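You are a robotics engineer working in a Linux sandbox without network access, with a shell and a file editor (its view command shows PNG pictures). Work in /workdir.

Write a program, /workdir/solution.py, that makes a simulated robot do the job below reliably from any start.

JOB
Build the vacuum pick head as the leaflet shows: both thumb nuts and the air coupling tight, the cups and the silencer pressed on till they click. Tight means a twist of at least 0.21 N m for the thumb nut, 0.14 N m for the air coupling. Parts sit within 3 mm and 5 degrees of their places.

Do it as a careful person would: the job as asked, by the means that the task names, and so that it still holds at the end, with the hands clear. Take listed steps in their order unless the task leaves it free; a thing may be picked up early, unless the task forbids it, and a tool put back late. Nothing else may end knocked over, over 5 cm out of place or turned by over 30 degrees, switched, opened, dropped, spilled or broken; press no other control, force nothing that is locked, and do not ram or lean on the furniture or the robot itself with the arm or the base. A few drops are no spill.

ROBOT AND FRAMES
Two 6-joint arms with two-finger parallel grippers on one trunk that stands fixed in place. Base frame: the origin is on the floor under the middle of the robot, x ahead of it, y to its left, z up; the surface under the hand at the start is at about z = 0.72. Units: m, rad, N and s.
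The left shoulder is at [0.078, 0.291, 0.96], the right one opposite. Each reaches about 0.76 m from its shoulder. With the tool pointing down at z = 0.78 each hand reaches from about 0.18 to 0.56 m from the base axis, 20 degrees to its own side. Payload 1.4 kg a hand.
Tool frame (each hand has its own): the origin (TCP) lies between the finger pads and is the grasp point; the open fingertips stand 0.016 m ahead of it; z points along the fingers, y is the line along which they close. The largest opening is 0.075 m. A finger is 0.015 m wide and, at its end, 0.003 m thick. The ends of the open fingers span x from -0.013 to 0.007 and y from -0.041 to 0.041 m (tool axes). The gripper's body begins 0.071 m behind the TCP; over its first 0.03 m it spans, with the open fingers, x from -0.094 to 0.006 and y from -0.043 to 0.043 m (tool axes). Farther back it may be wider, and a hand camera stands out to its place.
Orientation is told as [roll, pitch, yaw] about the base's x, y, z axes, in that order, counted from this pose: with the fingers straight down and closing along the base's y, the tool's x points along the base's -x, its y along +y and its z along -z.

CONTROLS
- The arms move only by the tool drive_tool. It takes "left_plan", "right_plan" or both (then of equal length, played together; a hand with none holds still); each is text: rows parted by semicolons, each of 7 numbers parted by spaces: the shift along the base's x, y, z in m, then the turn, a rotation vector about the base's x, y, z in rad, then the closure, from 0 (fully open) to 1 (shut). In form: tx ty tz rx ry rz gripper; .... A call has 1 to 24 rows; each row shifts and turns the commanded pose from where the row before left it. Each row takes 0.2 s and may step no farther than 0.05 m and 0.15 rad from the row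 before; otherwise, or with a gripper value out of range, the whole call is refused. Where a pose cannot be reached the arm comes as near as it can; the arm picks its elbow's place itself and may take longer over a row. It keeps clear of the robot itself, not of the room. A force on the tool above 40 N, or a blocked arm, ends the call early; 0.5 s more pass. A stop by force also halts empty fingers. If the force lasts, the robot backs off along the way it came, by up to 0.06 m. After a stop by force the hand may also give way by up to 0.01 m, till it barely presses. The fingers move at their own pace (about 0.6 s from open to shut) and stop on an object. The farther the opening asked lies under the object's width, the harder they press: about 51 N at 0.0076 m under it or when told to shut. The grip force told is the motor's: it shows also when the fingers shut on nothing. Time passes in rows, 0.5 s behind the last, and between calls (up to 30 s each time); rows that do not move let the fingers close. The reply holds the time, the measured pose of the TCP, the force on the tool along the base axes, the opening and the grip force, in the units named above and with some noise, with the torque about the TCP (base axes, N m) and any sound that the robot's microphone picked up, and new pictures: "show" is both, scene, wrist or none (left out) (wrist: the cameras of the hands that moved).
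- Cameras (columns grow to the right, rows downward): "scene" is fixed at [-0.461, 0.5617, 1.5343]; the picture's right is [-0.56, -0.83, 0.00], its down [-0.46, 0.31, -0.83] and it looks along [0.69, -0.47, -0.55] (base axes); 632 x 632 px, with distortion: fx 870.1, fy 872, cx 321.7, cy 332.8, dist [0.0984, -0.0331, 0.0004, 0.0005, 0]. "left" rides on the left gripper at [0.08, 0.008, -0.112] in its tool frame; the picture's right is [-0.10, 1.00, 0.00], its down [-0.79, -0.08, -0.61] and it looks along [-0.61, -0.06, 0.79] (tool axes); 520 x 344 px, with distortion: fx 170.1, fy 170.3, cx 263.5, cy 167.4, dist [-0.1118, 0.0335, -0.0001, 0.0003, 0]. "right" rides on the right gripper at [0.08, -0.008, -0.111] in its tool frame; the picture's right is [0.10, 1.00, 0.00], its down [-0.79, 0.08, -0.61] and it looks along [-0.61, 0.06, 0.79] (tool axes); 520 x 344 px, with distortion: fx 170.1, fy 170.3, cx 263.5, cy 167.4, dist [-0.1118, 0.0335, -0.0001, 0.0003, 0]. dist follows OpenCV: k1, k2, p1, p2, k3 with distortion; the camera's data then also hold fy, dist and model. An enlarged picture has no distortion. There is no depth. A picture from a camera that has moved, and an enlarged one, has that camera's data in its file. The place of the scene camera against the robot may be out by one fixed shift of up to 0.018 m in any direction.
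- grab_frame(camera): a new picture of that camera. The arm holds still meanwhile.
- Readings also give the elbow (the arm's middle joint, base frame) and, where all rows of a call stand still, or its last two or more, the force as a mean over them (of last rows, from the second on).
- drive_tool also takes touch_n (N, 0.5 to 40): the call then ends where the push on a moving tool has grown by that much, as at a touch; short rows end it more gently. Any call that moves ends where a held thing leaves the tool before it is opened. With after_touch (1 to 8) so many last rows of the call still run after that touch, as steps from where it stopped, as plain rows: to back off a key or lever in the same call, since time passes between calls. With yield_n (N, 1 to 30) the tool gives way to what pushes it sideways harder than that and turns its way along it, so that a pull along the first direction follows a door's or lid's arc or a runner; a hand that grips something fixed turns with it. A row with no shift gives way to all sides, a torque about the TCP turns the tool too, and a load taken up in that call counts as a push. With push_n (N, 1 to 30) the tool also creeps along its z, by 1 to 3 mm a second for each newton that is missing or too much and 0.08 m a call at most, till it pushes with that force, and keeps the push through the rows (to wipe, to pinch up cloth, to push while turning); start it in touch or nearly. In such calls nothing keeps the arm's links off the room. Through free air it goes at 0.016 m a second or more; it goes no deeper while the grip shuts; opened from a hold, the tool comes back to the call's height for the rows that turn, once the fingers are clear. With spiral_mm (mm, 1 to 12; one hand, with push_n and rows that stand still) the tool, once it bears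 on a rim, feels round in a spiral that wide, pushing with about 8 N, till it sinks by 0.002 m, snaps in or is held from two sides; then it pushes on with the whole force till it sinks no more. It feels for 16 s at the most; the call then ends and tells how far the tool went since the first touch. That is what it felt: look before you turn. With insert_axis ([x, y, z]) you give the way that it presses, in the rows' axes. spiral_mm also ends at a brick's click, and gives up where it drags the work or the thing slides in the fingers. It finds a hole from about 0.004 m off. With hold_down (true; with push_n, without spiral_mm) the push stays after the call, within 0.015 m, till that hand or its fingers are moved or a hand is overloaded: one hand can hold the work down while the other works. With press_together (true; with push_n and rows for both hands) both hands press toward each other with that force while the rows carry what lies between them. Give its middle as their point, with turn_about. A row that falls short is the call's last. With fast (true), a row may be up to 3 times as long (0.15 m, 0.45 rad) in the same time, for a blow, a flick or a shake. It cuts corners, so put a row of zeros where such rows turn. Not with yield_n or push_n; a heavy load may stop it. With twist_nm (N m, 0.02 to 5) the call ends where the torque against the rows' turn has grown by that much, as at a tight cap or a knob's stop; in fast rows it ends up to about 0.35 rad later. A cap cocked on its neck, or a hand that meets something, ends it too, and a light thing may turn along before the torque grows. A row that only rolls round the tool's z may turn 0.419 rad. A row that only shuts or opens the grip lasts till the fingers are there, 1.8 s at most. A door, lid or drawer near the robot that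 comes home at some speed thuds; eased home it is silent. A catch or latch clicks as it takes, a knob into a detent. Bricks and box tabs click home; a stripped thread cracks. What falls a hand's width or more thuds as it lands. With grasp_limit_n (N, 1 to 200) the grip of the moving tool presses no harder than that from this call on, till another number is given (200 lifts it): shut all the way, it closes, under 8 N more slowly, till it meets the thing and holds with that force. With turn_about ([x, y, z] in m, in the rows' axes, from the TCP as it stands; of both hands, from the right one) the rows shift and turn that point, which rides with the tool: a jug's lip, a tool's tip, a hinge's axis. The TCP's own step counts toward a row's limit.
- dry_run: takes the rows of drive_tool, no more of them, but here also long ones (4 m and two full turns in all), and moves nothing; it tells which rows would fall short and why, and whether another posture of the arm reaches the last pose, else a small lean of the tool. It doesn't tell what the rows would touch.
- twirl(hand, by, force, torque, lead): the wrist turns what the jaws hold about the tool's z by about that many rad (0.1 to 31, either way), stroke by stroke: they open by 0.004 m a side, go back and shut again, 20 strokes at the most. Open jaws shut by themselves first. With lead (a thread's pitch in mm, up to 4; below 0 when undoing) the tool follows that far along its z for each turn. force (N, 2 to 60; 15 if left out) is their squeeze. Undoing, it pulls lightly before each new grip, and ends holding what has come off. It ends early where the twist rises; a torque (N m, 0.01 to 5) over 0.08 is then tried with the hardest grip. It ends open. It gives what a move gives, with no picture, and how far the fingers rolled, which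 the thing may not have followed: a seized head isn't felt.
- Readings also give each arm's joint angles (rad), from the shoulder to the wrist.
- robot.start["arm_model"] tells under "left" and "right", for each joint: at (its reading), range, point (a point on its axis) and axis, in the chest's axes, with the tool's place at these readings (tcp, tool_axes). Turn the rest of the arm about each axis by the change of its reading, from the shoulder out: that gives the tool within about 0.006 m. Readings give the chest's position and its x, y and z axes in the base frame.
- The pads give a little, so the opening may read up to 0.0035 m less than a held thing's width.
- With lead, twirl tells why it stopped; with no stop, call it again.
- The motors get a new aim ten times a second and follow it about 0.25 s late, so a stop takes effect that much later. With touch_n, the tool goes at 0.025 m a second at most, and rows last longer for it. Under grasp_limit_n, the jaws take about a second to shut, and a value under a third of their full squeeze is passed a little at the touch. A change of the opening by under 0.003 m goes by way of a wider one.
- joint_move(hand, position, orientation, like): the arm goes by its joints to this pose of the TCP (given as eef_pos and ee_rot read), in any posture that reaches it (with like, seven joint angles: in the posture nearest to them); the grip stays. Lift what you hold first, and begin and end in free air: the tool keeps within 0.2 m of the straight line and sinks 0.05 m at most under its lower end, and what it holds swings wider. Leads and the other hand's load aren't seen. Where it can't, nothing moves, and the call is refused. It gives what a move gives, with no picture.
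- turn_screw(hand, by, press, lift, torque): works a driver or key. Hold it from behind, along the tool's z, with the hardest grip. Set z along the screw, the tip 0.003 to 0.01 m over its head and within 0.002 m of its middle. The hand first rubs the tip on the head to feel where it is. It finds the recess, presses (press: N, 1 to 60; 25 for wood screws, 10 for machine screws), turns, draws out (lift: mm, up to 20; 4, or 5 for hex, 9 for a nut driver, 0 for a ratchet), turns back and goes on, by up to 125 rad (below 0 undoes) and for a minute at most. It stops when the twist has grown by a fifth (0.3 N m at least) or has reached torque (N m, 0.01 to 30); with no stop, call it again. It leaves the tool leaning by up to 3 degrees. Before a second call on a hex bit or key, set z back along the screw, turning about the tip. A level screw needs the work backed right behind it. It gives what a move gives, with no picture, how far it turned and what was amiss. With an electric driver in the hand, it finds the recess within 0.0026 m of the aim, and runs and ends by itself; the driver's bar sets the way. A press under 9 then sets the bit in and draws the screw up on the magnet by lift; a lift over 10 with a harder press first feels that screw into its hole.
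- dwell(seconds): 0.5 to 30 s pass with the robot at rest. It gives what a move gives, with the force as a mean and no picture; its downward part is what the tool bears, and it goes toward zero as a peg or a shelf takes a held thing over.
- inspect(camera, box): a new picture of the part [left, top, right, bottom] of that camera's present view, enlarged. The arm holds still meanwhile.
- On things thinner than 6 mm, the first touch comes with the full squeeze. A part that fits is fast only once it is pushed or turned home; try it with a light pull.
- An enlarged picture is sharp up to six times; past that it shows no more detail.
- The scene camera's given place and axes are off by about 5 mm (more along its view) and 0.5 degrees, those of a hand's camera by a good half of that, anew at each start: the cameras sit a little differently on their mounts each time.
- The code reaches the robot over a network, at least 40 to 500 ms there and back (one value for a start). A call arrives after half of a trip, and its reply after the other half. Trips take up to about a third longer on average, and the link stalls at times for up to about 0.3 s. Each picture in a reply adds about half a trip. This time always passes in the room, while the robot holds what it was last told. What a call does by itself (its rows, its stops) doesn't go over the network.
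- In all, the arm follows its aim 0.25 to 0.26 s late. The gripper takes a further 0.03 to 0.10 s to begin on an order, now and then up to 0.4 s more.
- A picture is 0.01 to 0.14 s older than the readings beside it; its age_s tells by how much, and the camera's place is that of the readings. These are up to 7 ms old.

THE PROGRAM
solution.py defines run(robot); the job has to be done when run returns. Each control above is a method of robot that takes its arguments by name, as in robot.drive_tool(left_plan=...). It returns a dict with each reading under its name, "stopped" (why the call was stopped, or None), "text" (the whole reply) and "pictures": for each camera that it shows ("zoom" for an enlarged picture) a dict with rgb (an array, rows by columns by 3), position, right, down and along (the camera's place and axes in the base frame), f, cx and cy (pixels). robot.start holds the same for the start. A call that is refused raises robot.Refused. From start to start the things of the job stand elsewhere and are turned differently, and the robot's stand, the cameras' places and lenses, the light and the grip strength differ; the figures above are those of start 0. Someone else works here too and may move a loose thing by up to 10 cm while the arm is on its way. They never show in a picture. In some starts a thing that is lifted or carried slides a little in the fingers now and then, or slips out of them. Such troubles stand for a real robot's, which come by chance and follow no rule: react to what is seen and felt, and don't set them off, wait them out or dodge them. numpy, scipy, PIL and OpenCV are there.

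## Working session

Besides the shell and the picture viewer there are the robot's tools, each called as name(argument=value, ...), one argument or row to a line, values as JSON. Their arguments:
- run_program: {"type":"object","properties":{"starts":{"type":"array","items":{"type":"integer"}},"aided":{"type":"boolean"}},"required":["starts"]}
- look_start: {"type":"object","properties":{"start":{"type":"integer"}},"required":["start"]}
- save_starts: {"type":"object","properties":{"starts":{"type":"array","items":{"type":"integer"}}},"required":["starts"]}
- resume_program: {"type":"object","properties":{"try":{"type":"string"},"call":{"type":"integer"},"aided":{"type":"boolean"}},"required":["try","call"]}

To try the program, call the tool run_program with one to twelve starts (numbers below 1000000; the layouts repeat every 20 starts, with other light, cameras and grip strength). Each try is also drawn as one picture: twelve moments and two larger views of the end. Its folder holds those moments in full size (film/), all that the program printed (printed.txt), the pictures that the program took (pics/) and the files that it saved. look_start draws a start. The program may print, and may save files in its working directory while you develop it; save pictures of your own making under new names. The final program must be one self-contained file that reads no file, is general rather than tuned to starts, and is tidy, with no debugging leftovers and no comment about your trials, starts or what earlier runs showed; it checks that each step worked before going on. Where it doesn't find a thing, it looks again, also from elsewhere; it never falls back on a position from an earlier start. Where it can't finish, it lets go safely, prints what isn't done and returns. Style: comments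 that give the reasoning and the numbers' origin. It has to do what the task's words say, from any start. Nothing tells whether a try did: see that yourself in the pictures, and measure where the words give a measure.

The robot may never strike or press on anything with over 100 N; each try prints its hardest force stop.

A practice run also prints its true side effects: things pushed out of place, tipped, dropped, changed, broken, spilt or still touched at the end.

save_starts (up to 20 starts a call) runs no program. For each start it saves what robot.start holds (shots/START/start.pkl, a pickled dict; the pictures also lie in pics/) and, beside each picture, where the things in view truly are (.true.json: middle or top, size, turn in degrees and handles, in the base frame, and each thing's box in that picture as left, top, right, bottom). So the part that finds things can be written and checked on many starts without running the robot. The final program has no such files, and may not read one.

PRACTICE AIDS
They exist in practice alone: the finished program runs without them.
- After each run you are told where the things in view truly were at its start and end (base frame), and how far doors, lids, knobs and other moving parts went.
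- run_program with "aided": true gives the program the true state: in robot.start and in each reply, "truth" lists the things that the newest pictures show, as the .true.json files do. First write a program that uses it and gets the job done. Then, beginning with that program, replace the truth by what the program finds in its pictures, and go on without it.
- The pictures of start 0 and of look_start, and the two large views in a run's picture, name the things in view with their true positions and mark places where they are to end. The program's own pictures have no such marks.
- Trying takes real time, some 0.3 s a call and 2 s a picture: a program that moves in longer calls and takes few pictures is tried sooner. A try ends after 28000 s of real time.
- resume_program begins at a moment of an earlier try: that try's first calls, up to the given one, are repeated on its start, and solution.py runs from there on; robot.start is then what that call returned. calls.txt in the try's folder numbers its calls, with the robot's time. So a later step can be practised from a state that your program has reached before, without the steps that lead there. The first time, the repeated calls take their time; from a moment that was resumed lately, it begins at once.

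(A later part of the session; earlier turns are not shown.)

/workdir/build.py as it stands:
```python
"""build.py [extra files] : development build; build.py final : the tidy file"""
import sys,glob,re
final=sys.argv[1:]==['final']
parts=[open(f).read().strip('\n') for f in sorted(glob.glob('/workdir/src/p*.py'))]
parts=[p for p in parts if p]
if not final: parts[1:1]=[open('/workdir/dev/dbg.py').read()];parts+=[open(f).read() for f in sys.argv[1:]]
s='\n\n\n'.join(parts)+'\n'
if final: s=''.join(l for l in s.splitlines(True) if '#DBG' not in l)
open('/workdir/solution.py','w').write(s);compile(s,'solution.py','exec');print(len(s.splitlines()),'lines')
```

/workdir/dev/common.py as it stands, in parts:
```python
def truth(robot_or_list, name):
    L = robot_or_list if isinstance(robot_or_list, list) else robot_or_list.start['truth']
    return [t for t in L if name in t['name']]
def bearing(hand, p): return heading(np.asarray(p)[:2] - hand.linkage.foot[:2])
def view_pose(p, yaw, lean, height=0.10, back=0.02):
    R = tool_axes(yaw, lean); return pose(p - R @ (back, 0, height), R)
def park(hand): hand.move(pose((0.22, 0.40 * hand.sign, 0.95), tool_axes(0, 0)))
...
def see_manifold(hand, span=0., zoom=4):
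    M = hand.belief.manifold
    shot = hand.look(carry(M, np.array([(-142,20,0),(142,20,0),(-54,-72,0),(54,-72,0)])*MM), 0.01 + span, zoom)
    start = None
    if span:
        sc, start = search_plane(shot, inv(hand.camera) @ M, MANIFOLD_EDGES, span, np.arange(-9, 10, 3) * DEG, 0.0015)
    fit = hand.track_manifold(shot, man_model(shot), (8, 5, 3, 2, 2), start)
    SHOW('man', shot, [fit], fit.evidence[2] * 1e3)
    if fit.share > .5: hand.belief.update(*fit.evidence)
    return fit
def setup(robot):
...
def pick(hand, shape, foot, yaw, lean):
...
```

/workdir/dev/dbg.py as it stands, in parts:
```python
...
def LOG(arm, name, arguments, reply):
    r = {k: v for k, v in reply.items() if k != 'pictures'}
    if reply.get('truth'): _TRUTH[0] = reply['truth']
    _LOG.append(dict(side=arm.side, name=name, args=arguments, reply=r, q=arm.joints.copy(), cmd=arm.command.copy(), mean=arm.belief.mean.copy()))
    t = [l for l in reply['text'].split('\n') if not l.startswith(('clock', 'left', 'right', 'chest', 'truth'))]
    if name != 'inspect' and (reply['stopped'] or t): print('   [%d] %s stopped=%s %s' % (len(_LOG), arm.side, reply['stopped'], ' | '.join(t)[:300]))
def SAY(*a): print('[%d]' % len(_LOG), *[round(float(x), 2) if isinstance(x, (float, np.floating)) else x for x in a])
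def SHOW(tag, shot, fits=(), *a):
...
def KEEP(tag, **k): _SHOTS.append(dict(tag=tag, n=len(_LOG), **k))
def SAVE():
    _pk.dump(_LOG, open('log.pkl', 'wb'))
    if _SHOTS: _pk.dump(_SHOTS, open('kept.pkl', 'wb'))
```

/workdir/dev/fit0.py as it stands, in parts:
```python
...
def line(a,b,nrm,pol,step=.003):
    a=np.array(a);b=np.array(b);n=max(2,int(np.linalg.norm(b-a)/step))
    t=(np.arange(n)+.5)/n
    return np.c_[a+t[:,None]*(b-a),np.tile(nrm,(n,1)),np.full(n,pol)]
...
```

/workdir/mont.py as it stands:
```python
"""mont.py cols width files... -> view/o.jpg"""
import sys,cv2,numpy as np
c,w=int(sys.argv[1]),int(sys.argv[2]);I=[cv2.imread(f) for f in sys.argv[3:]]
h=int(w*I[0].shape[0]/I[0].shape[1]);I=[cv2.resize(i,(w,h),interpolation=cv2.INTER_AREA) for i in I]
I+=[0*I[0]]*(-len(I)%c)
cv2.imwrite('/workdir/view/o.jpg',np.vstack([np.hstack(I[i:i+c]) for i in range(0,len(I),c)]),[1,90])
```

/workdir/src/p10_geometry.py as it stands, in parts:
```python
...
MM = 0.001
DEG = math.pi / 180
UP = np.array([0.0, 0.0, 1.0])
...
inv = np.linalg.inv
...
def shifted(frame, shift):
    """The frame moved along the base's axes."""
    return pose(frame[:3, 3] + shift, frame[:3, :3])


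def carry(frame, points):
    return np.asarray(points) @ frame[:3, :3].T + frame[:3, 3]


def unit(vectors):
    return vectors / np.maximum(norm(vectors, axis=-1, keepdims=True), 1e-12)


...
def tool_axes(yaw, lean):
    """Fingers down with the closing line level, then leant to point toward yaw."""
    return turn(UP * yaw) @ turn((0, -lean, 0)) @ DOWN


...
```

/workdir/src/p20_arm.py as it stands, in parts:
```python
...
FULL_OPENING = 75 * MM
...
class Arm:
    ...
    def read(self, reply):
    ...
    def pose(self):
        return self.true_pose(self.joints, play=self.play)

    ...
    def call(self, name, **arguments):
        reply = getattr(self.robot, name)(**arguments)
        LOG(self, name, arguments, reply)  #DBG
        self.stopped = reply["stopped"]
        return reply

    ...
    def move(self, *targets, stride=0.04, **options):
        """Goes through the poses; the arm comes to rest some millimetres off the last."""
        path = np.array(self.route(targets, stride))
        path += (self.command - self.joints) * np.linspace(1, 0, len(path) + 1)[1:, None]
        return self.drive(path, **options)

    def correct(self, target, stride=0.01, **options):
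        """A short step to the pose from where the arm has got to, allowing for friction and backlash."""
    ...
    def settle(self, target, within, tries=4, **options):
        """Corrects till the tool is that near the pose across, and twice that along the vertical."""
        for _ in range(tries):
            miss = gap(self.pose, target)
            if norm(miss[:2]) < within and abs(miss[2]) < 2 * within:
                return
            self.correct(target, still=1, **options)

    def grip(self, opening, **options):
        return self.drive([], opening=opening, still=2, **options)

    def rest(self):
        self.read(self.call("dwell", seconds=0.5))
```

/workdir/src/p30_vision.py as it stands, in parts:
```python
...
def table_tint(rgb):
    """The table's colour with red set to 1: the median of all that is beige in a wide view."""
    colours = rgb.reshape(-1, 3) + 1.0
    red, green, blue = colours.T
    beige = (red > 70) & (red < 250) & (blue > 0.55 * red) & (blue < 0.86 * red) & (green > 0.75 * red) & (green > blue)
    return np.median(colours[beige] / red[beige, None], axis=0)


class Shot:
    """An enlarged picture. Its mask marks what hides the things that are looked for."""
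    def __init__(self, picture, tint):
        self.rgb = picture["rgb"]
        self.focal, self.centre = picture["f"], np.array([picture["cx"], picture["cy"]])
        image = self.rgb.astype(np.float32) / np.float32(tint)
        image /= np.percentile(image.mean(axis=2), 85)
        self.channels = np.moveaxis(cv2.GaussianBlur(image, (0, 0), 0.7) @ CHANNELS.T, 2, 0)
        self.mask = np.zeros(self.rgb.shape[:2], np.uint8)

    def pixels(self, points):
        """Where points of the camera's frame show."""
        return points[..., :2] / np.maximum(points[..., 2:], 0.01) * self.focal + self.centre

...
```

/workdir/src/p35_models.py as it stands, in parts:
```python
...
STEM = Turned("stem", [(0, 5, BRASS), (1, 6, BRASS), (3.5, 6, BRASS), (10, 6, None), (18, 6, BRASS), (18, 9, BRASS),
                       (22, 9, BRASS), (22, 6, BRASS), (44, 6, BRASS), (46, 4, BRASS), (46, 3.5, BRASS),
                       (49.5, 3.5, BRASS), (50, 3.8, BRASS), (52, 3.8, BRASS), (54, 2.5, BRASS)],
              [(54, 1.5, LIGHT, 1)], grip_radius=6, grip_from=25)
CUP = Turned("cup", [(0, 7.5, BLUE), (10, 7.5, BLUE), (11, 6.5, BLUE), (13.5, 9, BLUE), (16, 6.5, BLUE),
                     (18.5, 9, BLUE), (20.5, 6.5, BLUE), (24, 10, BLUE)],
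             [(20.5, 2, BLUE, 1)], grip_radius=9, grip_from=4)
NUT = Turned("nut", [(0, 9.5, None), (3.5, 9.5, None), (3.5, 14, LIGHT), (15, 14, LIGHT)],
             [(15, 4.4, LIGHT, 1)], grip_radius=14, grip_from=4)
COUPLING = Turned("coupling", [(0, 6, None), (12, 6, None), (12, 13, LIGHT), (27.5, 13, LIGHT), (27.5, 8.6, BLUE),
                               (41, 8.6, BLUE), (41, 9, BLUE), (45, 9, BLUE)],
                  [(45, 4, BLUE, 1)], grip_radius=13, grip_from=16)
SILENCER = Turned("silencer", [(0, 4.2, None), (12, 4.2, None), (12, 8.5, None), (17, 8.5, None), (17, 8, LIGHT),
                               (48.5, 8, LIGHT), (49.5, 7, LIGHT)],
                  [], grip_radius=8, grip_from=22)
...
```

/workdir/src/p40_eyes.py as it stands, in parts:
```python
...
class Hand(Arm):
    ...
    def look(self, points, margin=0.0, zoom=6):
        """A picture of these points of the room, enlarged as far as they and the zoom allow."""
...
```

View /workdir/view/o.jpg

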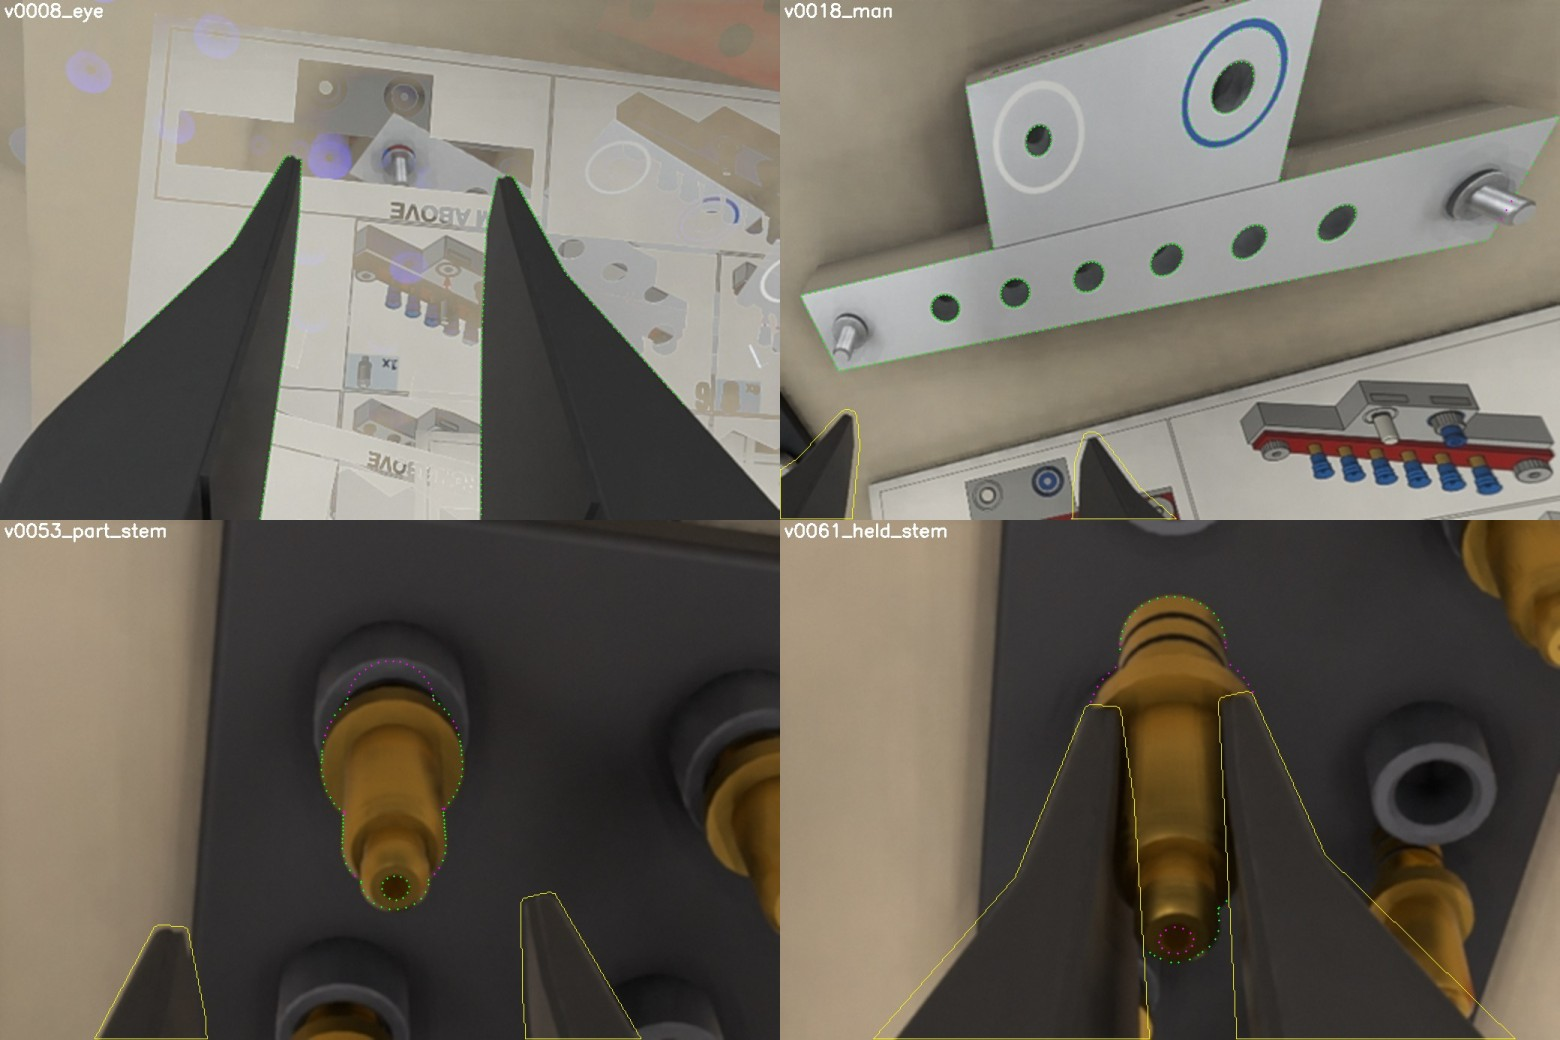

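```bash
cd /workdir && python3 - <<'E'
p='/workdir/src/p30_vision.py';s=open(p).read()
s=s.replace('''"""The table's colour with red set to 1: the median of all that is beige in a wide view."""''','''"""The table's colour: the median of all that is beige in a wide view."""''')
s=s.replace("return np.median(colours[beige] / red[beige, None], axis=0)","return np.median(colours[beige], axis=0)")
s=s.replace("        image /= np.percentile(image.mean(axis=2), 85)\n","")
open(p,'w').write(s)
E
cat > dev/e5.py <<'E'
def run(robot):
    try:
        B, L, R = setup(robot)
        off = np.array([.0015, .005, 0])
        for h, o, shape, xy in ((L, R, STEM, (.314, .259)), (L, R, SILENCER, (.4595, .2245)), (L, R, COUPLING, (.4705, .2735)), (R, L, CUP, (.377, -.239)), (R, L, NUT, (.527, -.239))):
            foot = np.r_[xy, .732] + off
            lean = 0 if xy[0] < .5 else 10 * DEG
            if shape is STEM: park(o)
            if shape is CUP: park(L); park(R)
            H = pick(h, shape, foot, 0, lean); back = h.pose
            SAY('H', H[:3, 3] * 1e3, H[:3, 2])
            for yaw in (40, -50):
                P = np.array([.36, .0, .90])
                h.move(pose(P, tool_axes(yaw * DEG * h.sign, lean)) @ pose(-H[:3, 3] * 0))
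                c = carry(h.pose @ H, [0, 0, shape.length / 2])
                o.move(view_pose(c, bearing(o, c), 65 * DEG, .09, .03), opening=FULL_OPENING); o.rest(); h.rest()
                g = inv(o.camera) @ h.pose @ H
                for z, m in ((6, .002), (1.5, .12)):
                    shot = o.look(carry(h.pose @ H, shape.hull) + (0, 0, m / 2), m, z)
                    KEEP('side', shape=shape.name, rgb=shot.rgb, f=shot.focal, c=shot.centre, tint=o.tint, frame=g, tool=inv(o.camera) @ h.pose, opening=h.opening, eye=h.eye)
                    SHOW('side', shot)
                o.move(view_pose(c, bearing(o, c), 30 * DEG, .2, .03))
            h.move(back); G = back @ pose((0, 0, 0)); G[2, 3] -= (back @ H)[2, 3] - .732
            h.correct(shifted(G, UP * .016)); h.settle(shifted(G, UP * .015), .0005); h.correct(G, stride=.005); h.grip(2 * shape.radius + .016); h.move(back)
    finally: SAVE()
E
python3 build.py dev/common.py dev/e5.py
```

```text
841 lines
```

run_program(
  starts=[0],
  aided=true,
)

```text
start 0: the program crashed; ended at 112 s after 86 calls; force stops 0; side effects: none; picture: runs/008_start0/film.png
truly, at the start (base frame, m): vacuum manifold middle [0.42, -0.013, 0.749], turned -92.0 degrees; brass stem middle [0.325, 0.308, 0.759], turned -103.0 degrees; brass stem middle [0.314, 0.259, 0.759], turned -103.0 degrees; brass stem middle [0.392, 0.293, 0.759], turned 161.0 degrees; brass stem middle [0.362, 0.248, 0.759], turned -103.0 degrees; brass stem middle [0.433, 0.273, 0.759], turned 150.0 degrees; brass stem middle [0.411, 0.236, 0.759], turned -103.0 degrees; keeper plate middle [0.294, -0.051, 0.74], turned -95.0 degrees; suction cup middle [0.377, -0.239, 0.744], turned -90.0 degrees; suction cup middle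 [0.377, -0.289, 0.744], turned -90.0 degrees; suction cup middle [0.427, -0.239, 0.744], turned -90.0 degrees; suction cup middle [0.427, -0.289, 0.744], turned -90.0 degrees; suction cup middle [0.477, -0.239, 0.744], turned -90.0 degrees; suction cup middle [0.47, -0.28, 0.744], turned -123.0 degrees; thumb nut middle [0.527, -0.239, 0.739], turned -90.0 degrees; thumb nut middle [0.527, -0.289, 0.739], turned -90.0 degrees
truly, at the end (base frame, m): vacuum manifold middle [0.42, -0.013, 0.749], turned -92.0 degrees; brass stem middle [0.325, 0.308, 0.759], turned -103.0 degrees; brass stem middle [0.282, 0.251, 0.738], turned 20.0 degrees; brass stem middle [0.392, 0.293, 0.759], turned 161.0 degrees; brass stem middle [0.362, 0.248, 0.759], turned -103.0 degrees; brass stem middle [0.433, 0.273, 0.759], turned 150.0 degrees; brass stem middle [0.411, 0.236, 0.759], turned -103.0 degrees; keeper plate middle [0.294, -0.051, 0.74], turned -95.0 degrees; suction cup middle [0.377, -0.239, 0.744], turned -90.0 degrees; suction cup middle [0.377, -0.289, 0.744], turned -90.0 degrees; suction cup middle [0.427, -0.239, 0.744], turned -90.0 degrees; suction cup middle [0.427, -0.289, 0.744], turned -90.0 degrees; suction cup middle [0.477, -0.239, 0.744], turned -90.0 degrees; suction cup middle [0.47, -0.28, 0.744], turned -123.0 degrees; thumb nut middle [0.527, -0.239, 0.739], turned -90.0 degrees; thumb nut middle [0.527, -0.289, 0.739], turned -90.0 degrees
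9 -0.77 -1.08  0.9 ]
[18] man 485/0.99 [-0.67 -1.16 -0.72 -1.78  0.25  3.06]
[21] man 457/1.00 [-1.05  1.84  0.7   3.32  4.9  -0.86]
[24] man 446/0.99 [-0.06 -0.62  0.72  0.68  1.17 -4.39]
[24] right [ 0.36 -1.26  0.34  0.32 -2.35  1.66] [0.76 0.24 0.34 0.31 0.14 0.24] [ 0.32 -0.12 -1.6 ] [437.39  -3.16 -90.49]
[32] eye 242/1.00 [-2.35  1.09  3.98 -2.23 -1.26  1.67]
[34] man 495/0.99 [  9.85  -4.67  -1.41 -29.85  -2.9  -62.29]
[35] man 492/1.00 [-0.08  0.58  0.14 -0.9   0.03  0.2 ]
[38] man 495/0.99 [ 0.94  0.94 -0.22 -0.66 -1.41 -0.74]
[41] man 491/0.99 [ 0.94 -0.19 -0.63  0.67 -2.5  -1.67]
[44] man 460/1.00 [ 0.03  1.62  0.35  3.2  -3.   -0.38]
[47] man 463/0.99 [ 0.58 -0.8   0.98 -2.01 -4.33  1.5 ]
[47] left [-0.18 -1.18  0.36 -1.37  1.79  1.98] [0.53 0.22 0.35 0.32 0.13 0.22] [-5.33 -0.05  0.49] [447.2   -9.   -91.45]
[53] part_stem 82/0.74 [-2.05 -0.35 -0.51  0.14 -0.83 -0.  ]
[54] part_stem 80/0.72 [ 0.06  0.23 -0.06  0.29 -1.12  0.  ]
[57] at grip [ 0.86 -0.25  0.21 -0.99 -3.53  3.63]
[59] settled [-0.62 -0.09  0.07 -0.23  3.42 -0.26]
[60] gripped 10.7 51.2 [-0.8   0.01 -0.63 -1.5   2.46 -1.26]
[61] force [ 0.4  0.3 -1.2]
[64] held_stem 39/0.62 [-0.75 -0.17  0.42 -0.32  1.75  0.  ]
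[64] H [ 0.66 -0.17 40.72] [-0.01  0.   -1.  ]
[69] side 
[70] side 
[76] side 
[77] side 
Traceback (most recent call last):
  File "solution.py", line 839, in run
    h.correct(shifted(G, UP * .016)); h.settle(shifted(G, UP * .015), .0005); h.correct(G, stride=.005); h.grip(2 * shape.radius + .016); h.move(back)
                                                                                                                                          ~~~~~~^^^^^^
  File "solution.py", line 343, in move
    return self.drive(path, **options)
           ~~~~~~~~~~^^^^^^^^^^^^^^^^^
  File "solution.py", line 300, in drive
    reply = self.call("drive_tool", **{self.side + "_plan": ";".join(rows[first:first + 24])}, **options)
  File "solution.py", line 286, in call
    reply = getattr(self.robot, name)(**arguments)
Refused: row 1 steps farther than a row can; nothing moved
```

```bash
cd /workdir/runs/008_start0; cat > /tmp/m.py <<'E'
import pickle,numpy as np
np.set_printoptions(suppress=True,precision=3,linewidth=200)
L=pickle.load(open('log.pkl','rb'))
for i,l in enumerate(L[63:],64):
    r=l['reply'];s=l['side']
    if l['name']!='inspect': print(i,s,l['name'],np.array(r[s+'_eef_pos']),np.array(r[s+'_ee_rot']),r[s+'_gripper_width'],r[s+'_force'],(l['cmd']-l['q'])*1e3, len(str(l['args']).split(';')),[t['centre'] for t in r.get('truth',[]) if t['centre'][2]>.76])
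E
python3 /tmp/m.py; tail -3 calls.txt | cut -c1-300; python3 ../../mont.py 2 780 v0069* v0070* v0076* v0077*
```

```text
65 left drive_tool [0.357 0.    0.901] [0.012 0.035 0.656] 0.0107 [-7.3, 5.0, -2.5] [ 0.536 -9.032  1.896  0.344  1.225  1.185] 8 [[0.359, -0.003, 0.885]]
66 right drive_tool [ 0.314 -0.049  0.955] [-0.114 -1.145  0.867] 0.0747 [-0.8, 0.2, 2.5] [ -1.108 -12.905   9.51    4.501  -2.696  -5.137] 13 [[0.362, 0.0, 0.885]]
67 right dwell [ 0.314 -0.048  0.956] [-0.112 -1.147  0.871] 0.0747 [0.4, 0.3, 1.1] [ 2.671  3.743  1.162 -3.293 -6.642  0.457] 1 [[0.362, 0.0, 0.885]]
68 left dwell [0.36  0.002 0.901] [0.009 0.028 0.651] 0.0107 [-1.5, 1.3, -0.8] [ 2.372  1.754 -6.083  4.52  -0.189  7.236] 1 [[0.361, 0.0, 0.885]]
71 right drive_tool [ 0.31  -0.053  1.075] [-0.056 -0.536  0.834] 0.0747 [-4.2, -4.4, -6.2] [ 2.558  2.445  2.453 -1.247 -1.049  1.946] 5 [[0.361, 0.0, 0.885]]
72 left drive_tool [0.359 0.001 0.902] [-0.016  0.028 -0.259] 0.0107 [-9.1, 8.1, -2.5] [ 7.227  1.624 -4.053  6.945 -6.433 16.89 ] 12 [[0.36, -0.002, 0.885]]
73 right drive_tool [ 0.314 -0.046  0.956] [-0.106 -1.145  0.869] 0.0747 [0.7, 1.7, 2.4] [  8.722   9.249 -11.888   7.328   8.278   9.939] 5 [[0.36, -0.002, 0.885]]
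74 right dwell [ 0.314 -0.046  0.956] [-0.105 -1.145  0.867] 0.0747 [0.0, 1.2, 1.4] [ 0.469 -3.811  5.751 -0.544  2.081  0.781] 1 [[0.36, -0.002, 0.885]]
75 left dwell [0.36  0.001 0.902] [-0.018  0.026 -0.26 ] 0.0107 [-1.9, 1.7, -0.9] [  62.01    34.743  -63.272   29.163   -4.454 -589.424] 1 [[0.36, -0.002, 0.885]]
78 right drive_tool [ 0.31  -0.052  1.076] [-0.058 -0.532  0.829] 0.0747 [-3.3, -3.8, -5.4] [ 0.007 -3.418  5.119 -0.383  0.837 -0.234] 5 [[0.36, -0.002, 0.885]]
79 left drive_tool [0.317 0.26  0.84 ] [-0.012  0.026  0.622] 0.0107 [5.5, -1.0, -0.7] [  61.238   34.381  -61.465   30.399   -3.574 -589.236] 8 [[0.318, 0.261, 0.827]]
80 left drive_tool [0.33  0.254 0.785] [-0.031  0.021 -0.049] 0.0107 [-1.3, 0.4, -0.1] [  88.455   32.323  -50.842   11.626   -3.502 -564.616] 7 [[0.331, 0.255, 0.772]]
81 left drive_tool [0.321 0.261 0.787] [-0.031 -0.003 -0.025] 0.0107 [1.9, -1.0, -1.2] [  82.64   -13.012   18.708  -13.506   -3.127 -565.485] 3 [[0.322, 0.26, 0.774]]
82 left drive_tool [0.316 0.261 0.788] [-0.026  0.018 -0.03 ] 0.0107 [-1.7, -0.4, -2.8] [  84.227  -21.355   25.059   -1.418    6.009 -557.071] 2 [[0.317, 0.261, 0.775]]
83 left drive_tool [0.318 0.259 0.787] [-0.026  0.011 -0.031] 0.0107 [1.4, 0.3, -2.6] [  94.271   -8.898   16.429   -4.786    5.366 -553.748] 2 [[0.319, 0.259, 0.774]]
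84 left drive_tool [0.319 0.258 0.786] [-0.027  0.009 -0.037] 0.0107 [0.3, 0.2, 13.2] [  94.536  -12.227   19.627  -14.181    2.678 -555.249] 4 [[0.32, 0.259, 0.773]]
85 left drive_tool [0.318 0.258 0.775] [-0.027  0.011 -0.042] 0.0338 [1.9, 0.0, 2.1] [  92.702   22.837   43.002  -67.417    0.856 -558.442] 2 []
83 109.1 s drive_tool
84 110.6 s drive_tool
85 111.9 s drive_tool
```

View /workdir/view/o.jpg

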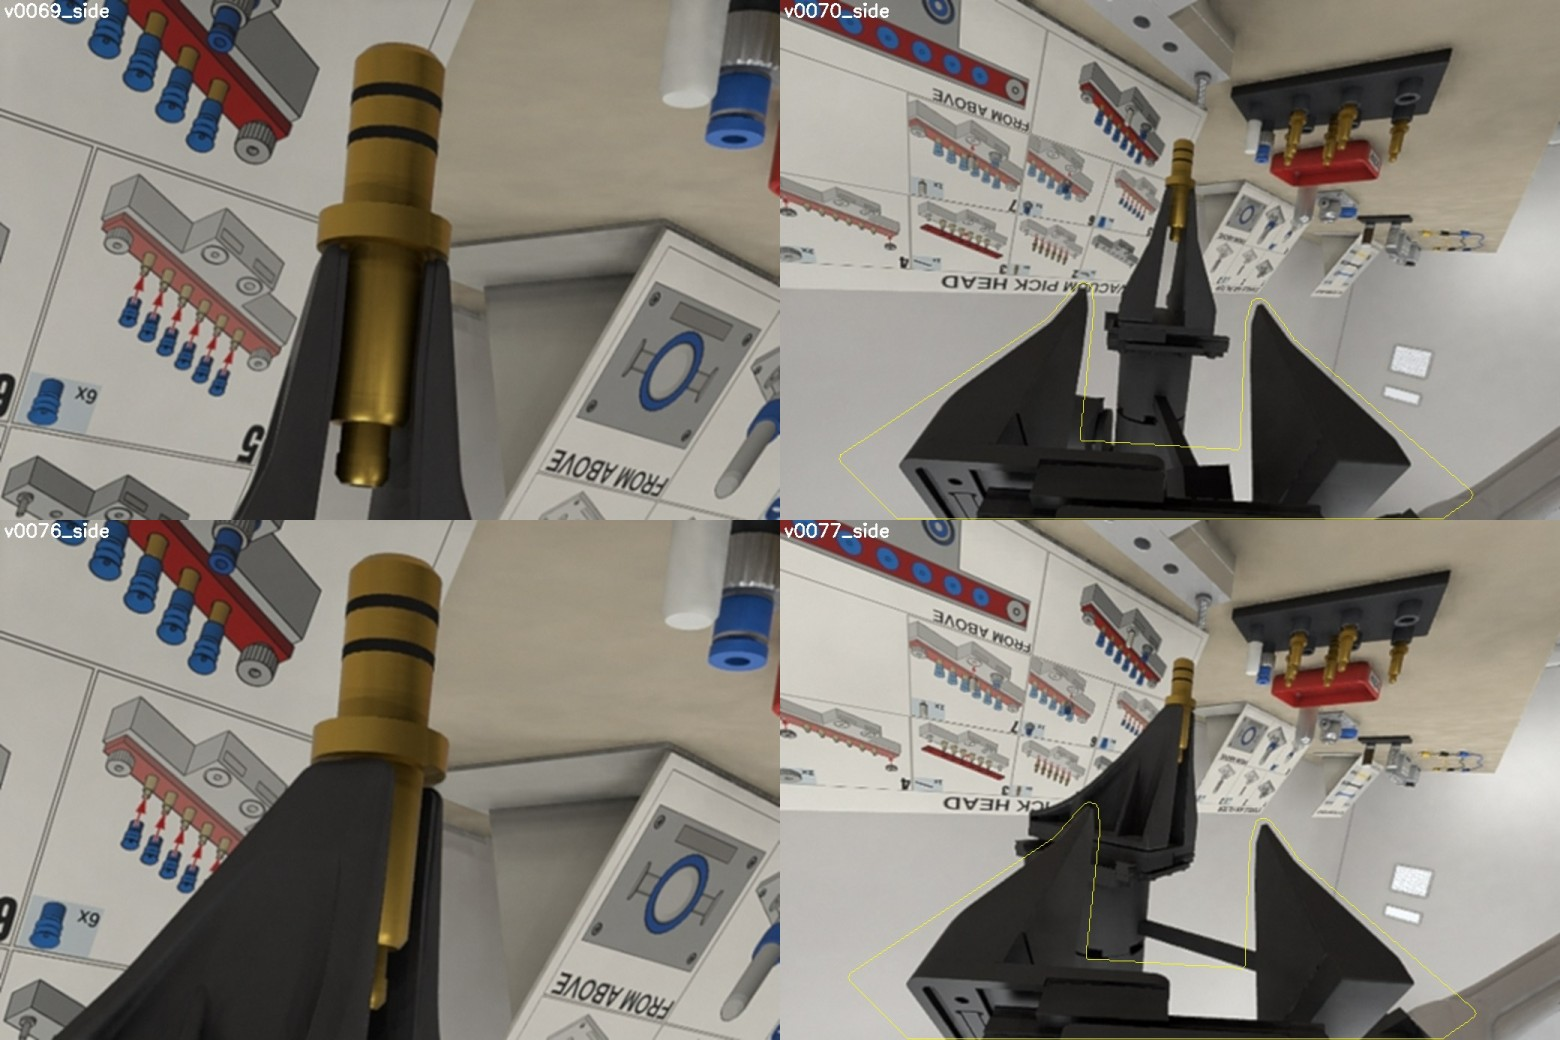

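```bash
cd /workdir/runs/008_start0; cat > /tmp/m.py <<'E'
import pickle,numpy as np
L=pickle.load(open('log.pkl','rb'))
print(L[71]['reply']['text'][:1500]);print(L[71]['reply'].keys())
E
python3 /tmp/m.py
```

```text
clock: 94.6
left_eef_pos: [0.3595, 0.0013, 0.9019]
left_ee_rot: [-0.016, 0.028, -0.259]
left_force: [-9.1, 8.1, -2.5]
left_moment: [-0.02, -0.07, 0.05]
left_gripper_width: 0.0107
left_gripper_force: 51.0
left_joint angles: [0.726, 0.824, 0.0, 0.981, 1.354, 1.545, 0.468]
left_elbow: [0.2199, 0.1567, 1.1418]
left hand out of reach, approached as far as the arm can: row 8 (row 8: the arm would meet the other arm; short by 0.0 m and 0.122 rad)
right_eef_pos: [0.3097, -0.052, 1.0757]
right_ee_rot: [-0.056, -0.536, 0.836]
right_force: [-0.9, -0.8, -0.4]
right_moment: [-0.03, 0.01, 0.02]
right_gripper_width: 0.0747
right_gripper_force: 0.1
right_joint angles: [0.805, 0.03, 0.0, 1.456, 1.119, 1.611, -0.028]
right_elbow: [0.0778, -0.2826, 1.2221]
left joints allow a turn about the tool's z of: [0.0, -1.571]
chest position: [-0.0, 0.0001, 0.96]
chest axes: [[1.0, 0.0, 0.0], [0.0, 1.0, 0.0], [0.0, 0.0, 1.0]]
dict_keys(['stopped', 'text', 'clock', 'left_eef_pos', 'left_ee_rot', 'left_force', 'left_moment', 'left_gripper_width', 'left_gripper_force', 'left_joint angles', 'left_elbow', 'left hand out of reach, approached as far as the arm can', 'right_eef_pos', 'right_ee_rot', 'right_force', 'right_moment', 'right_gripper_width', 'right_gripper_force', 'right_joint angles', 'right_elbow', "left joints allow a turn about the tool's z of", 'chest position', 'chest axes', 'truth'])
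```

```bash
cd /workdir && python3 - <<'E'
p='/workdir/src/p20_arm.py';s=open(p).read()
s=s.replace('''        self.stopped = reply["stopped"]
''','''        self.stopped = reply["stopped"] or ("out of reach" if "out of reach" in reply["text"] else None)
''')
open(p,'w').write(s)
p='/workdir/dev/dbg.py';s=open(p).read()
s=s.replace("if not l.startswith(('clock', 'left', 'right', 'chest', 'truth'))","if not l.startswith(('clock', 'left_', 'right_', 'chest', 'truth', 'left joints', 'right joints'))")
open(p,'w').write(s)
p='/workdir/dev/e5.py';s=open(p).read()
s=s.replace("for yaw in (40, -50):","for yaw in (40,):").replace("(L, R, STEM, (.314, .259)), ","").replace("if shape is STEM: park(o)","").replace("30 * DEG, .2, .03))","45 * DEG, .2, .03))")
open(p,'w').write(s)
p='/workdir/dev/common.py';s=open(p).read()
s=s.replace("    SHOW('man', shot, [fit], fit.evidence[2] * 1e3)\n","    if fit.share < .9 or VERBOSE[0]: SHOW('man', shot, [fit], fit.evidence[2] * 1e3)\n").replace("def truth(","VERBOSE=[0]\ndef truth(",1)
open(p,'w').write(s)
E
python3 build.py dev/common.py dev/e5.py
```

```text
842 lines
```

run_program(
  starts=[0],
)

```text
start 0: the program ran to its end; ended at 208 s after 161 calls; force stops 0; side effects: none; picture: runs/009_start0/film.png
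truly, at the start (base frame, m): vacuum manifold middle [0.42, -0.013, 0.749], turned -92.0 degrees; brass stem middle [0.325, 0.308, 0.759], turned -103.0 degrees; brass stem middle [0.314, 0.259, 0.759], turned -103.0 degrees; brass stem middle [0.392, 0.293, 0.759], turned 161.0 degrees; brass stem middle [0.362, 0.248, 0.759], turned -103.0 degrees; brass stem middle [0.433, 0.273, 0.759], turned 150.0 degrees; brass stem middle [0.411, 0.236, 0.759], turned -103.0 degrees; keeper plate middle [0.294, -0.051, 0.74], turned -95.0 degrees; suction cup middle [0.377, -0.239, 0.744], turned -90.0 degrees; suction cup middle [0.377, -0.289, 0.744], turned -90.0 degrees; suction cup middle [0.427, -0.239, 0.744], turned -90.0 degrees; suction cup middle [0.427, -0.289, 0.744], turned -90.0 degrees; suction cup middle [0.477, -0.239, 0.744], turned -90.0 degrees; suction cup middle [0.47, -0.28, 0.744], turned -123.0 degrees; thumb nut middle [0.527, -0.239, 0.739], turned -90.0 degrees; thumb nut middle [0.527, -0.289, 0.739], turned -90.0 degrees
truly, at the end (base frame, m): vacuum manifold middle [0.42, -0.013, 0.749], turned -92.0 degrees; brass stem middle [0.325, 0.308, 0.759], turned -103.0 degrees; brass stem middle [0.314, 0.259, 0.759], turned -103.0 degrees; brass stem middle [0.392, 0.293, 0.759], turned 161.0 degrees; brass stem middle [0.362, 0.248, 0.759], turned -103.0 degrees; brass stem middle [0.433, 0.273, 0.759], turned 150.0 degrees; brass stem middle [0.411, 0.236, 0.759], turned -103.0 degrees; keeper plate middle [0.294, -0.051, 0.74], turned -95.0 degrees; suction cup middle [0.377, -0.239, 0.744], turned -90.0 degrees; suction cup middle [0.377, -0.289, 0.744], turned -90.0 degrees; suction cup middle [0.427, -0.239, 0.744], turned -90.0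 degrees; suction cup middle [0.427, -0.289, 0.744], turned -90.0 degrees; suction cup middle [0.477, -0.239, 0.744], turned -90.0 degrees; suction cup middle [0.47, -0.28, 0.744], turned -123.0 degrees; thumb nut middle [0.528, -0.239, 0.739], turned -90.0 degrees; thumb nut middle [0.527, -0.289, 0.739], turned -90.0 degrees
[8] eye 238/1.00 [ 2.52  0.42 -1.21 -3.7   0.06  3.26]
[10] search 0.69 [ 0.45 -0.02 -1.57]
[24] right [ 0.49 -1.24  0.33  0.33 -2.33  1.74] [0.76 0.24 0.34 0.31 0.14 0.24] [ 0.34 -0.13 -1.49] [436.65  -2.09 -90.42]
[32] eye 240/1.00 [-1.67  1.15  2.8  -2.16 -2.88  1.62]
[47] left [-0.17 -1.21  0.48 -1.5   1.78  1.9 ] [0.51 0.22 0.35 0.32 0.13 0.22] [-5.56  0.23  1.59] [447.58  -9.36 -91.57]
[52] part_silencer 70/0.89 [-3.26  1.64 -0.67  0.21 -0.05  0.  ]
[53] part_silencer 67/0.85 [ 0.35  0.1  -1.1   0.31 -0.02 -0.  ]
[56] at grip [ 0.37 -0.07  0.91 -0.83 -1.29 -0.29]
[56] settled [ 0.37 -0.07  0.91 -0.83 -1.29 -0.29]
[57] gripped 15.2 51.1 [ 0.05 -0.23  1.22  0.47  0.86 -5.09]
[58] force [ 2.  -0.2 -2.4]
[61] held_silencer 13/0.87 [ 0.25  0.19  0.17 -0.11  0.14  0.  ]
[61] H [-1.27  0.18 36.11] [-0. -0. -1.]
[66] side 
[67] side 
[80] part_coupling 133/0.94 [-2.01  0.29 -1.59  0.09 -0.7   0.  ]
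[81] part_coupling 125/0.88 [ 0.21  0.03 -1.69  0.06 -0.82 -0.  ]
[84] at grip [ 0.36  0.17  0.49 -0.18  1.02  2.18]
[84] settled [ 0.36  0.17  0.49 -0.18  1.02  2.18]
[85] gripped 24.4 50.4 [ 0.36  0.2   1.    0.26 -0.99  2.47]
[86] force [-0.8  0.1 -4.6]
[89] held_coupling 81/0.85 [ 1.34 -0.6  -1.2  -1.   -0.19  0.  ]
[89] H [-2.76 -0.6  31.67] [ 0.02  0.02 -1.  ]
[94] side 
[95] side 
[109] part_cup 90/0.97 [ 0.75 -1.77  0.56 -0.3  -0.13 -0.  ]
[110] part_cup 89/0.97 [ 0.18  0.01  0.29 -0.35  0.02 -0.  ]
[113] at grip [-2.64 -0.29 -1.75 -2.98  5.86  1.08]
[115] settled [ 0.34  0.08  0.62 -0.15 -1.12  0.75]
[116] gripped 17.5 51.3 [ 0.04  0.03  0.33 -0.34  0.81  0.89]
[117] force [ 3.3  1.5 -2. ]
[120] held_cup 44/0.85 [-0.17  1.12  0.6   2.75  0.28  0.  ]
[120] H [-0.85  1.13 18.58] [-0.01 -0.04 -1.  ]
[125] side 
[126] side 
[137] part_nut 66/0.50 [ 0.26 -0.24 -1.86 -0.1   0.41  0.  ]
[138] part_nut 49/0.37 [ 1.92  0.34 -3.7   0.11 -0.11 -0.  ]
[141] at grip [ 0.16  0.47 -0.64  3.17 -1.78  2.28]
[141] settled [ 0.16  0.47 -0.64  3.17 -1.78  2.28]
[142] gripped 26.7 51.3 [ 0.15  0.6  -0.44  3.57 -2.41 -3.76]
[143] force [ 2.2  0.  -1.4]
[146] held_nut 72/0.82 [ 1.85  0.36 -2.53 -0.25  2.09 -0.  ]
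[146] H [-0.16  0.37 23.64] [-0.21 -0.   -0.98]
[151] side 
[152] side
```

```bash
cd /workdir/runs/009_start0; python3 ../../mont.py 3 620 v0066* v0061* v0053* v0094* v0089* v0081* v0125* v0120* v0110* v0151* v0146* v0138*
```

```text
(no output)
```

View /workdir/view/o.jpg

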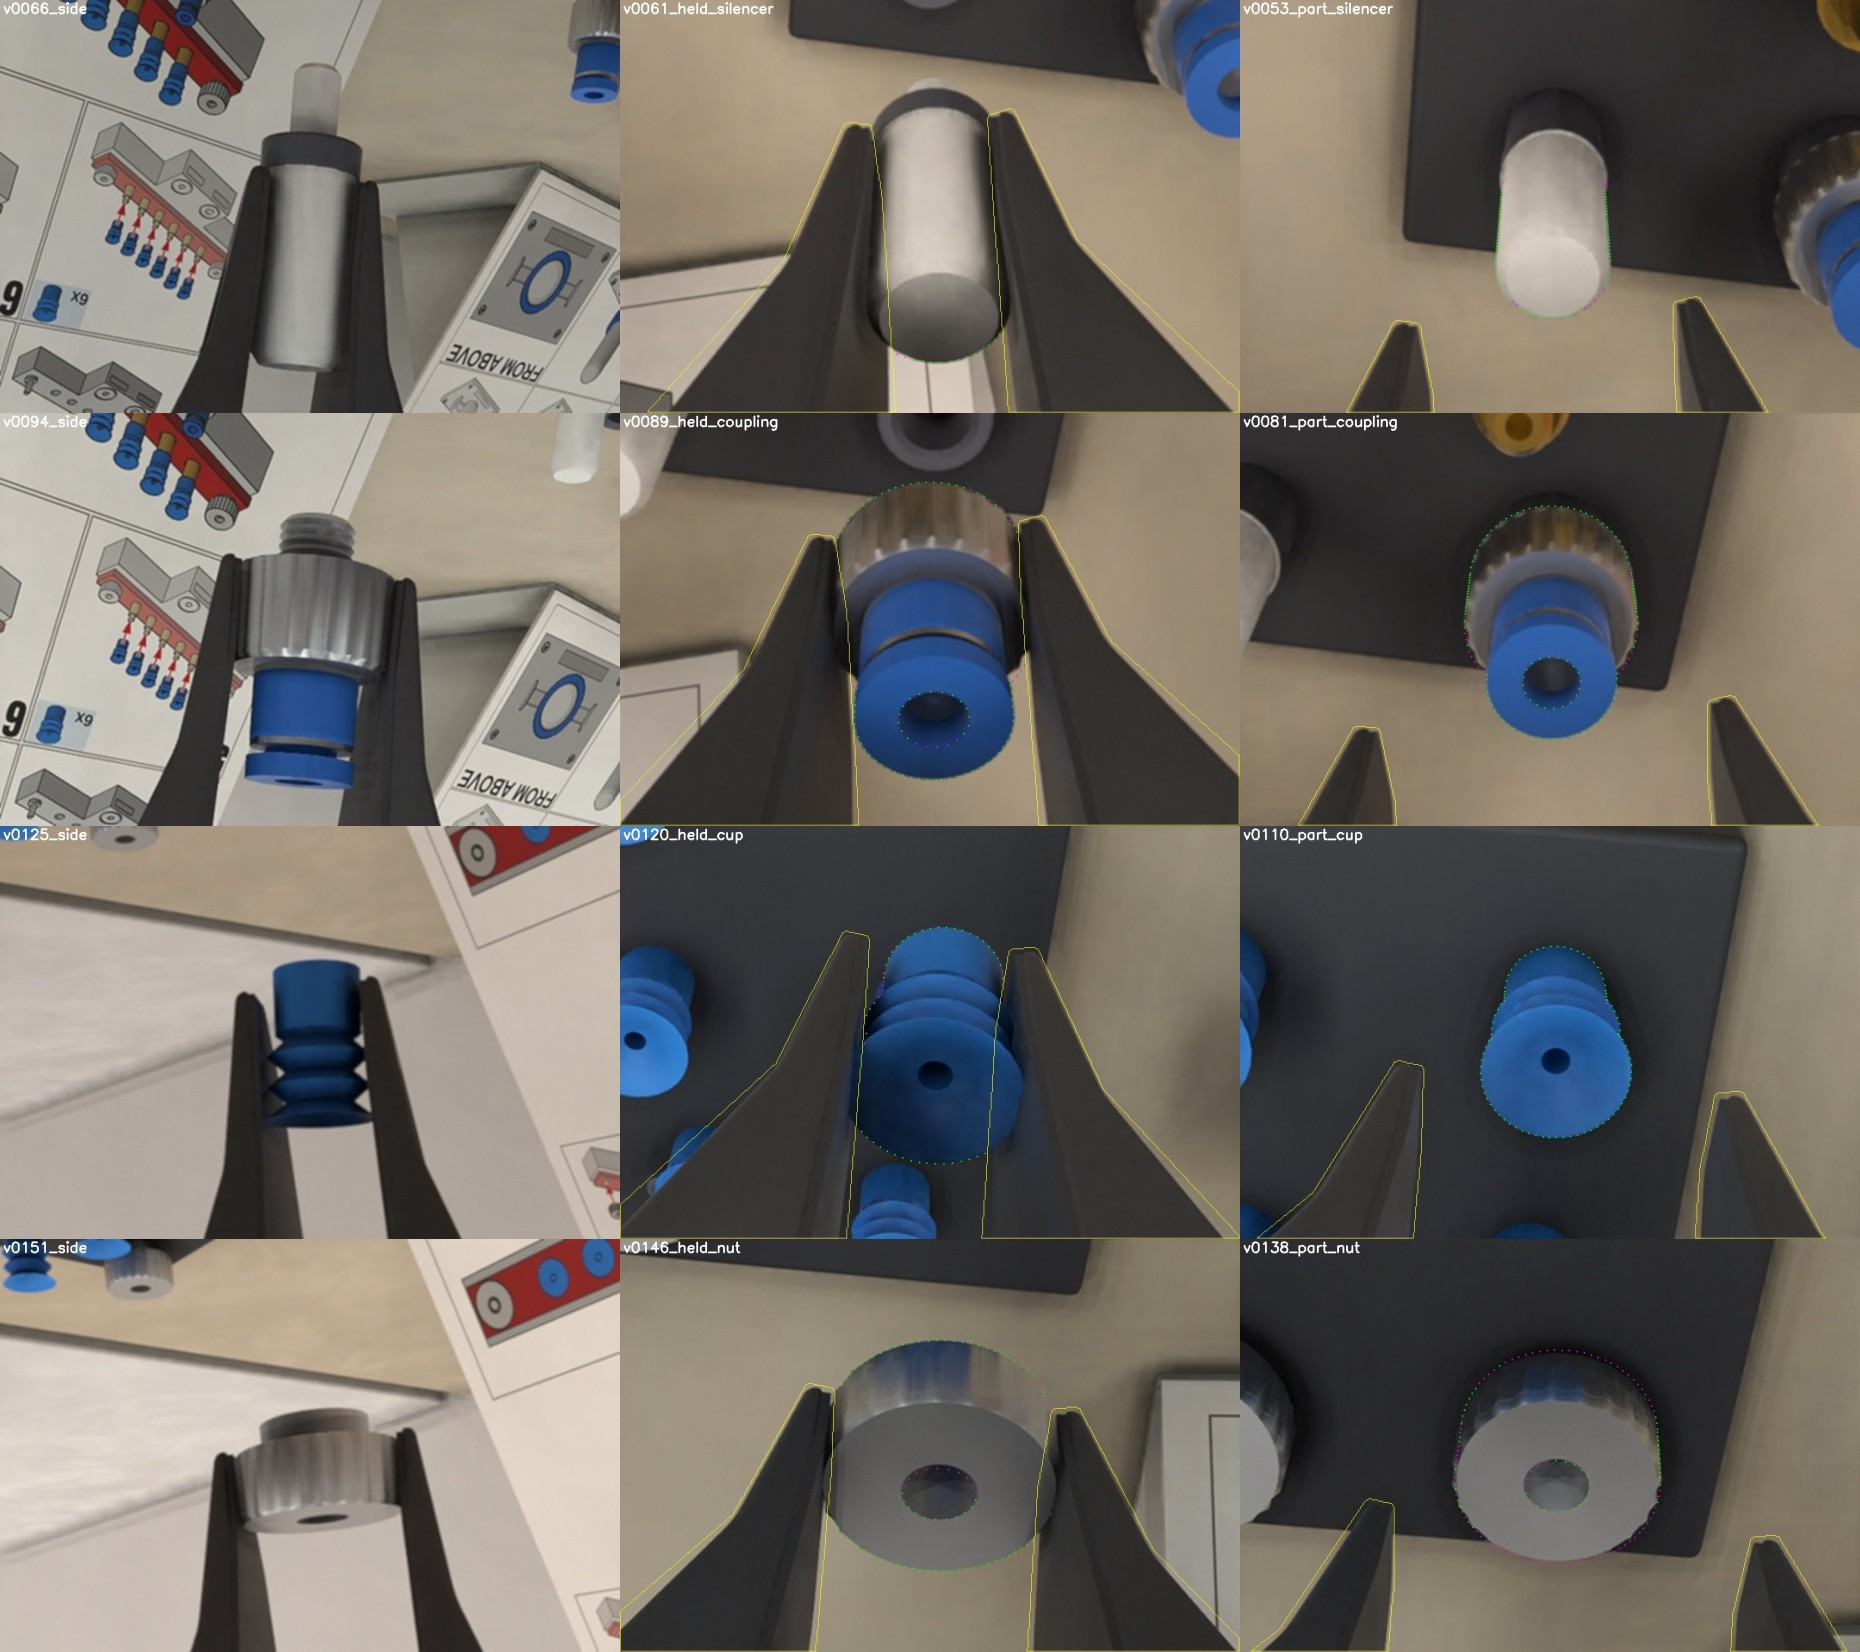

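```bash
cd /workdir && cat > dev/load.py <<'E'
import glob,pickle
for _f in sorted(glob.glob('/workdir/src/p*.py')):
    exec(compile(open(_f).read(),_f,'exec'))
    if 'p10' in _f: exec(open('/workdir/dev/dbg.py').read())
def kshot(k):
    s=Shot(dict(rgb=k['rgb'],f=k['f'],cx=k['c'][0],cy=k['c'][1]),k['tint'])
    if 'mask' in k: s.mask=k['mask']
    return s
E
cat > /tmp/m.py <<'E'
exec(open('/workdir/dev/load.py').read())
K=[k for r in('008','009') for k in pickle.load(open(f'/workdir/runs/{r}_start0/kept.pkl','rb')) if k['tag']=='side' and k['f']>700]
K.pop(1);out=[]
for k in K:
    s=kshot(k);F=k['frame'];e=inv(F)[:3,3];u=unit(np.cross(UP,e));S=14
    print(k['shape'],e*1e3)
    a,b=np.meshgrid(np.arange(-16*S,16*S)/S,np.arange(60*S,-6*S,-1)/S)
    m=s.pixels(carry(F,(a[...,None]*u+b[...,None]*UP)*MM)).astype(np.float32)
    im=cv2.remap(k['rgb'],m,None,cv2.INTER_CUBIC);im=(255*(im/255.)**.7).astype(np.uint8);g=im.copy()
    for z in range(-4,60,2):
        cv2.line(g,(0,(60-z)*S),(32*S,(60-z)*S),(255,0,0) if z%10==0 else (0,255,0),1);cv2.putText(im,str(z),(0,(60-z)*S),0,.45,(0,0,0),1)
    for x in range(-14,16,2): cv2.line(g,((16+x)*S,0),((16+x)*S,66*S),(255,0,0) if x%10==0 else (0,255,0),1)
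    out.append(cv2.addWeighted(im,.75,g,.25,0))
cv2.imwrite('/workdir/view/o.jpg',np.hstack(out)[...,::-1],[1,93])
E
python3 /tmp/m.py
```

```text
stem [-201.26  -29.27   68.17]
silencer [-203.35  -29.28   66.91]
coupling [-198.81  -25.61   68.09]
cup [-207.11   27.62   51.77]
nut [-207.09   22.57   43.72]
```

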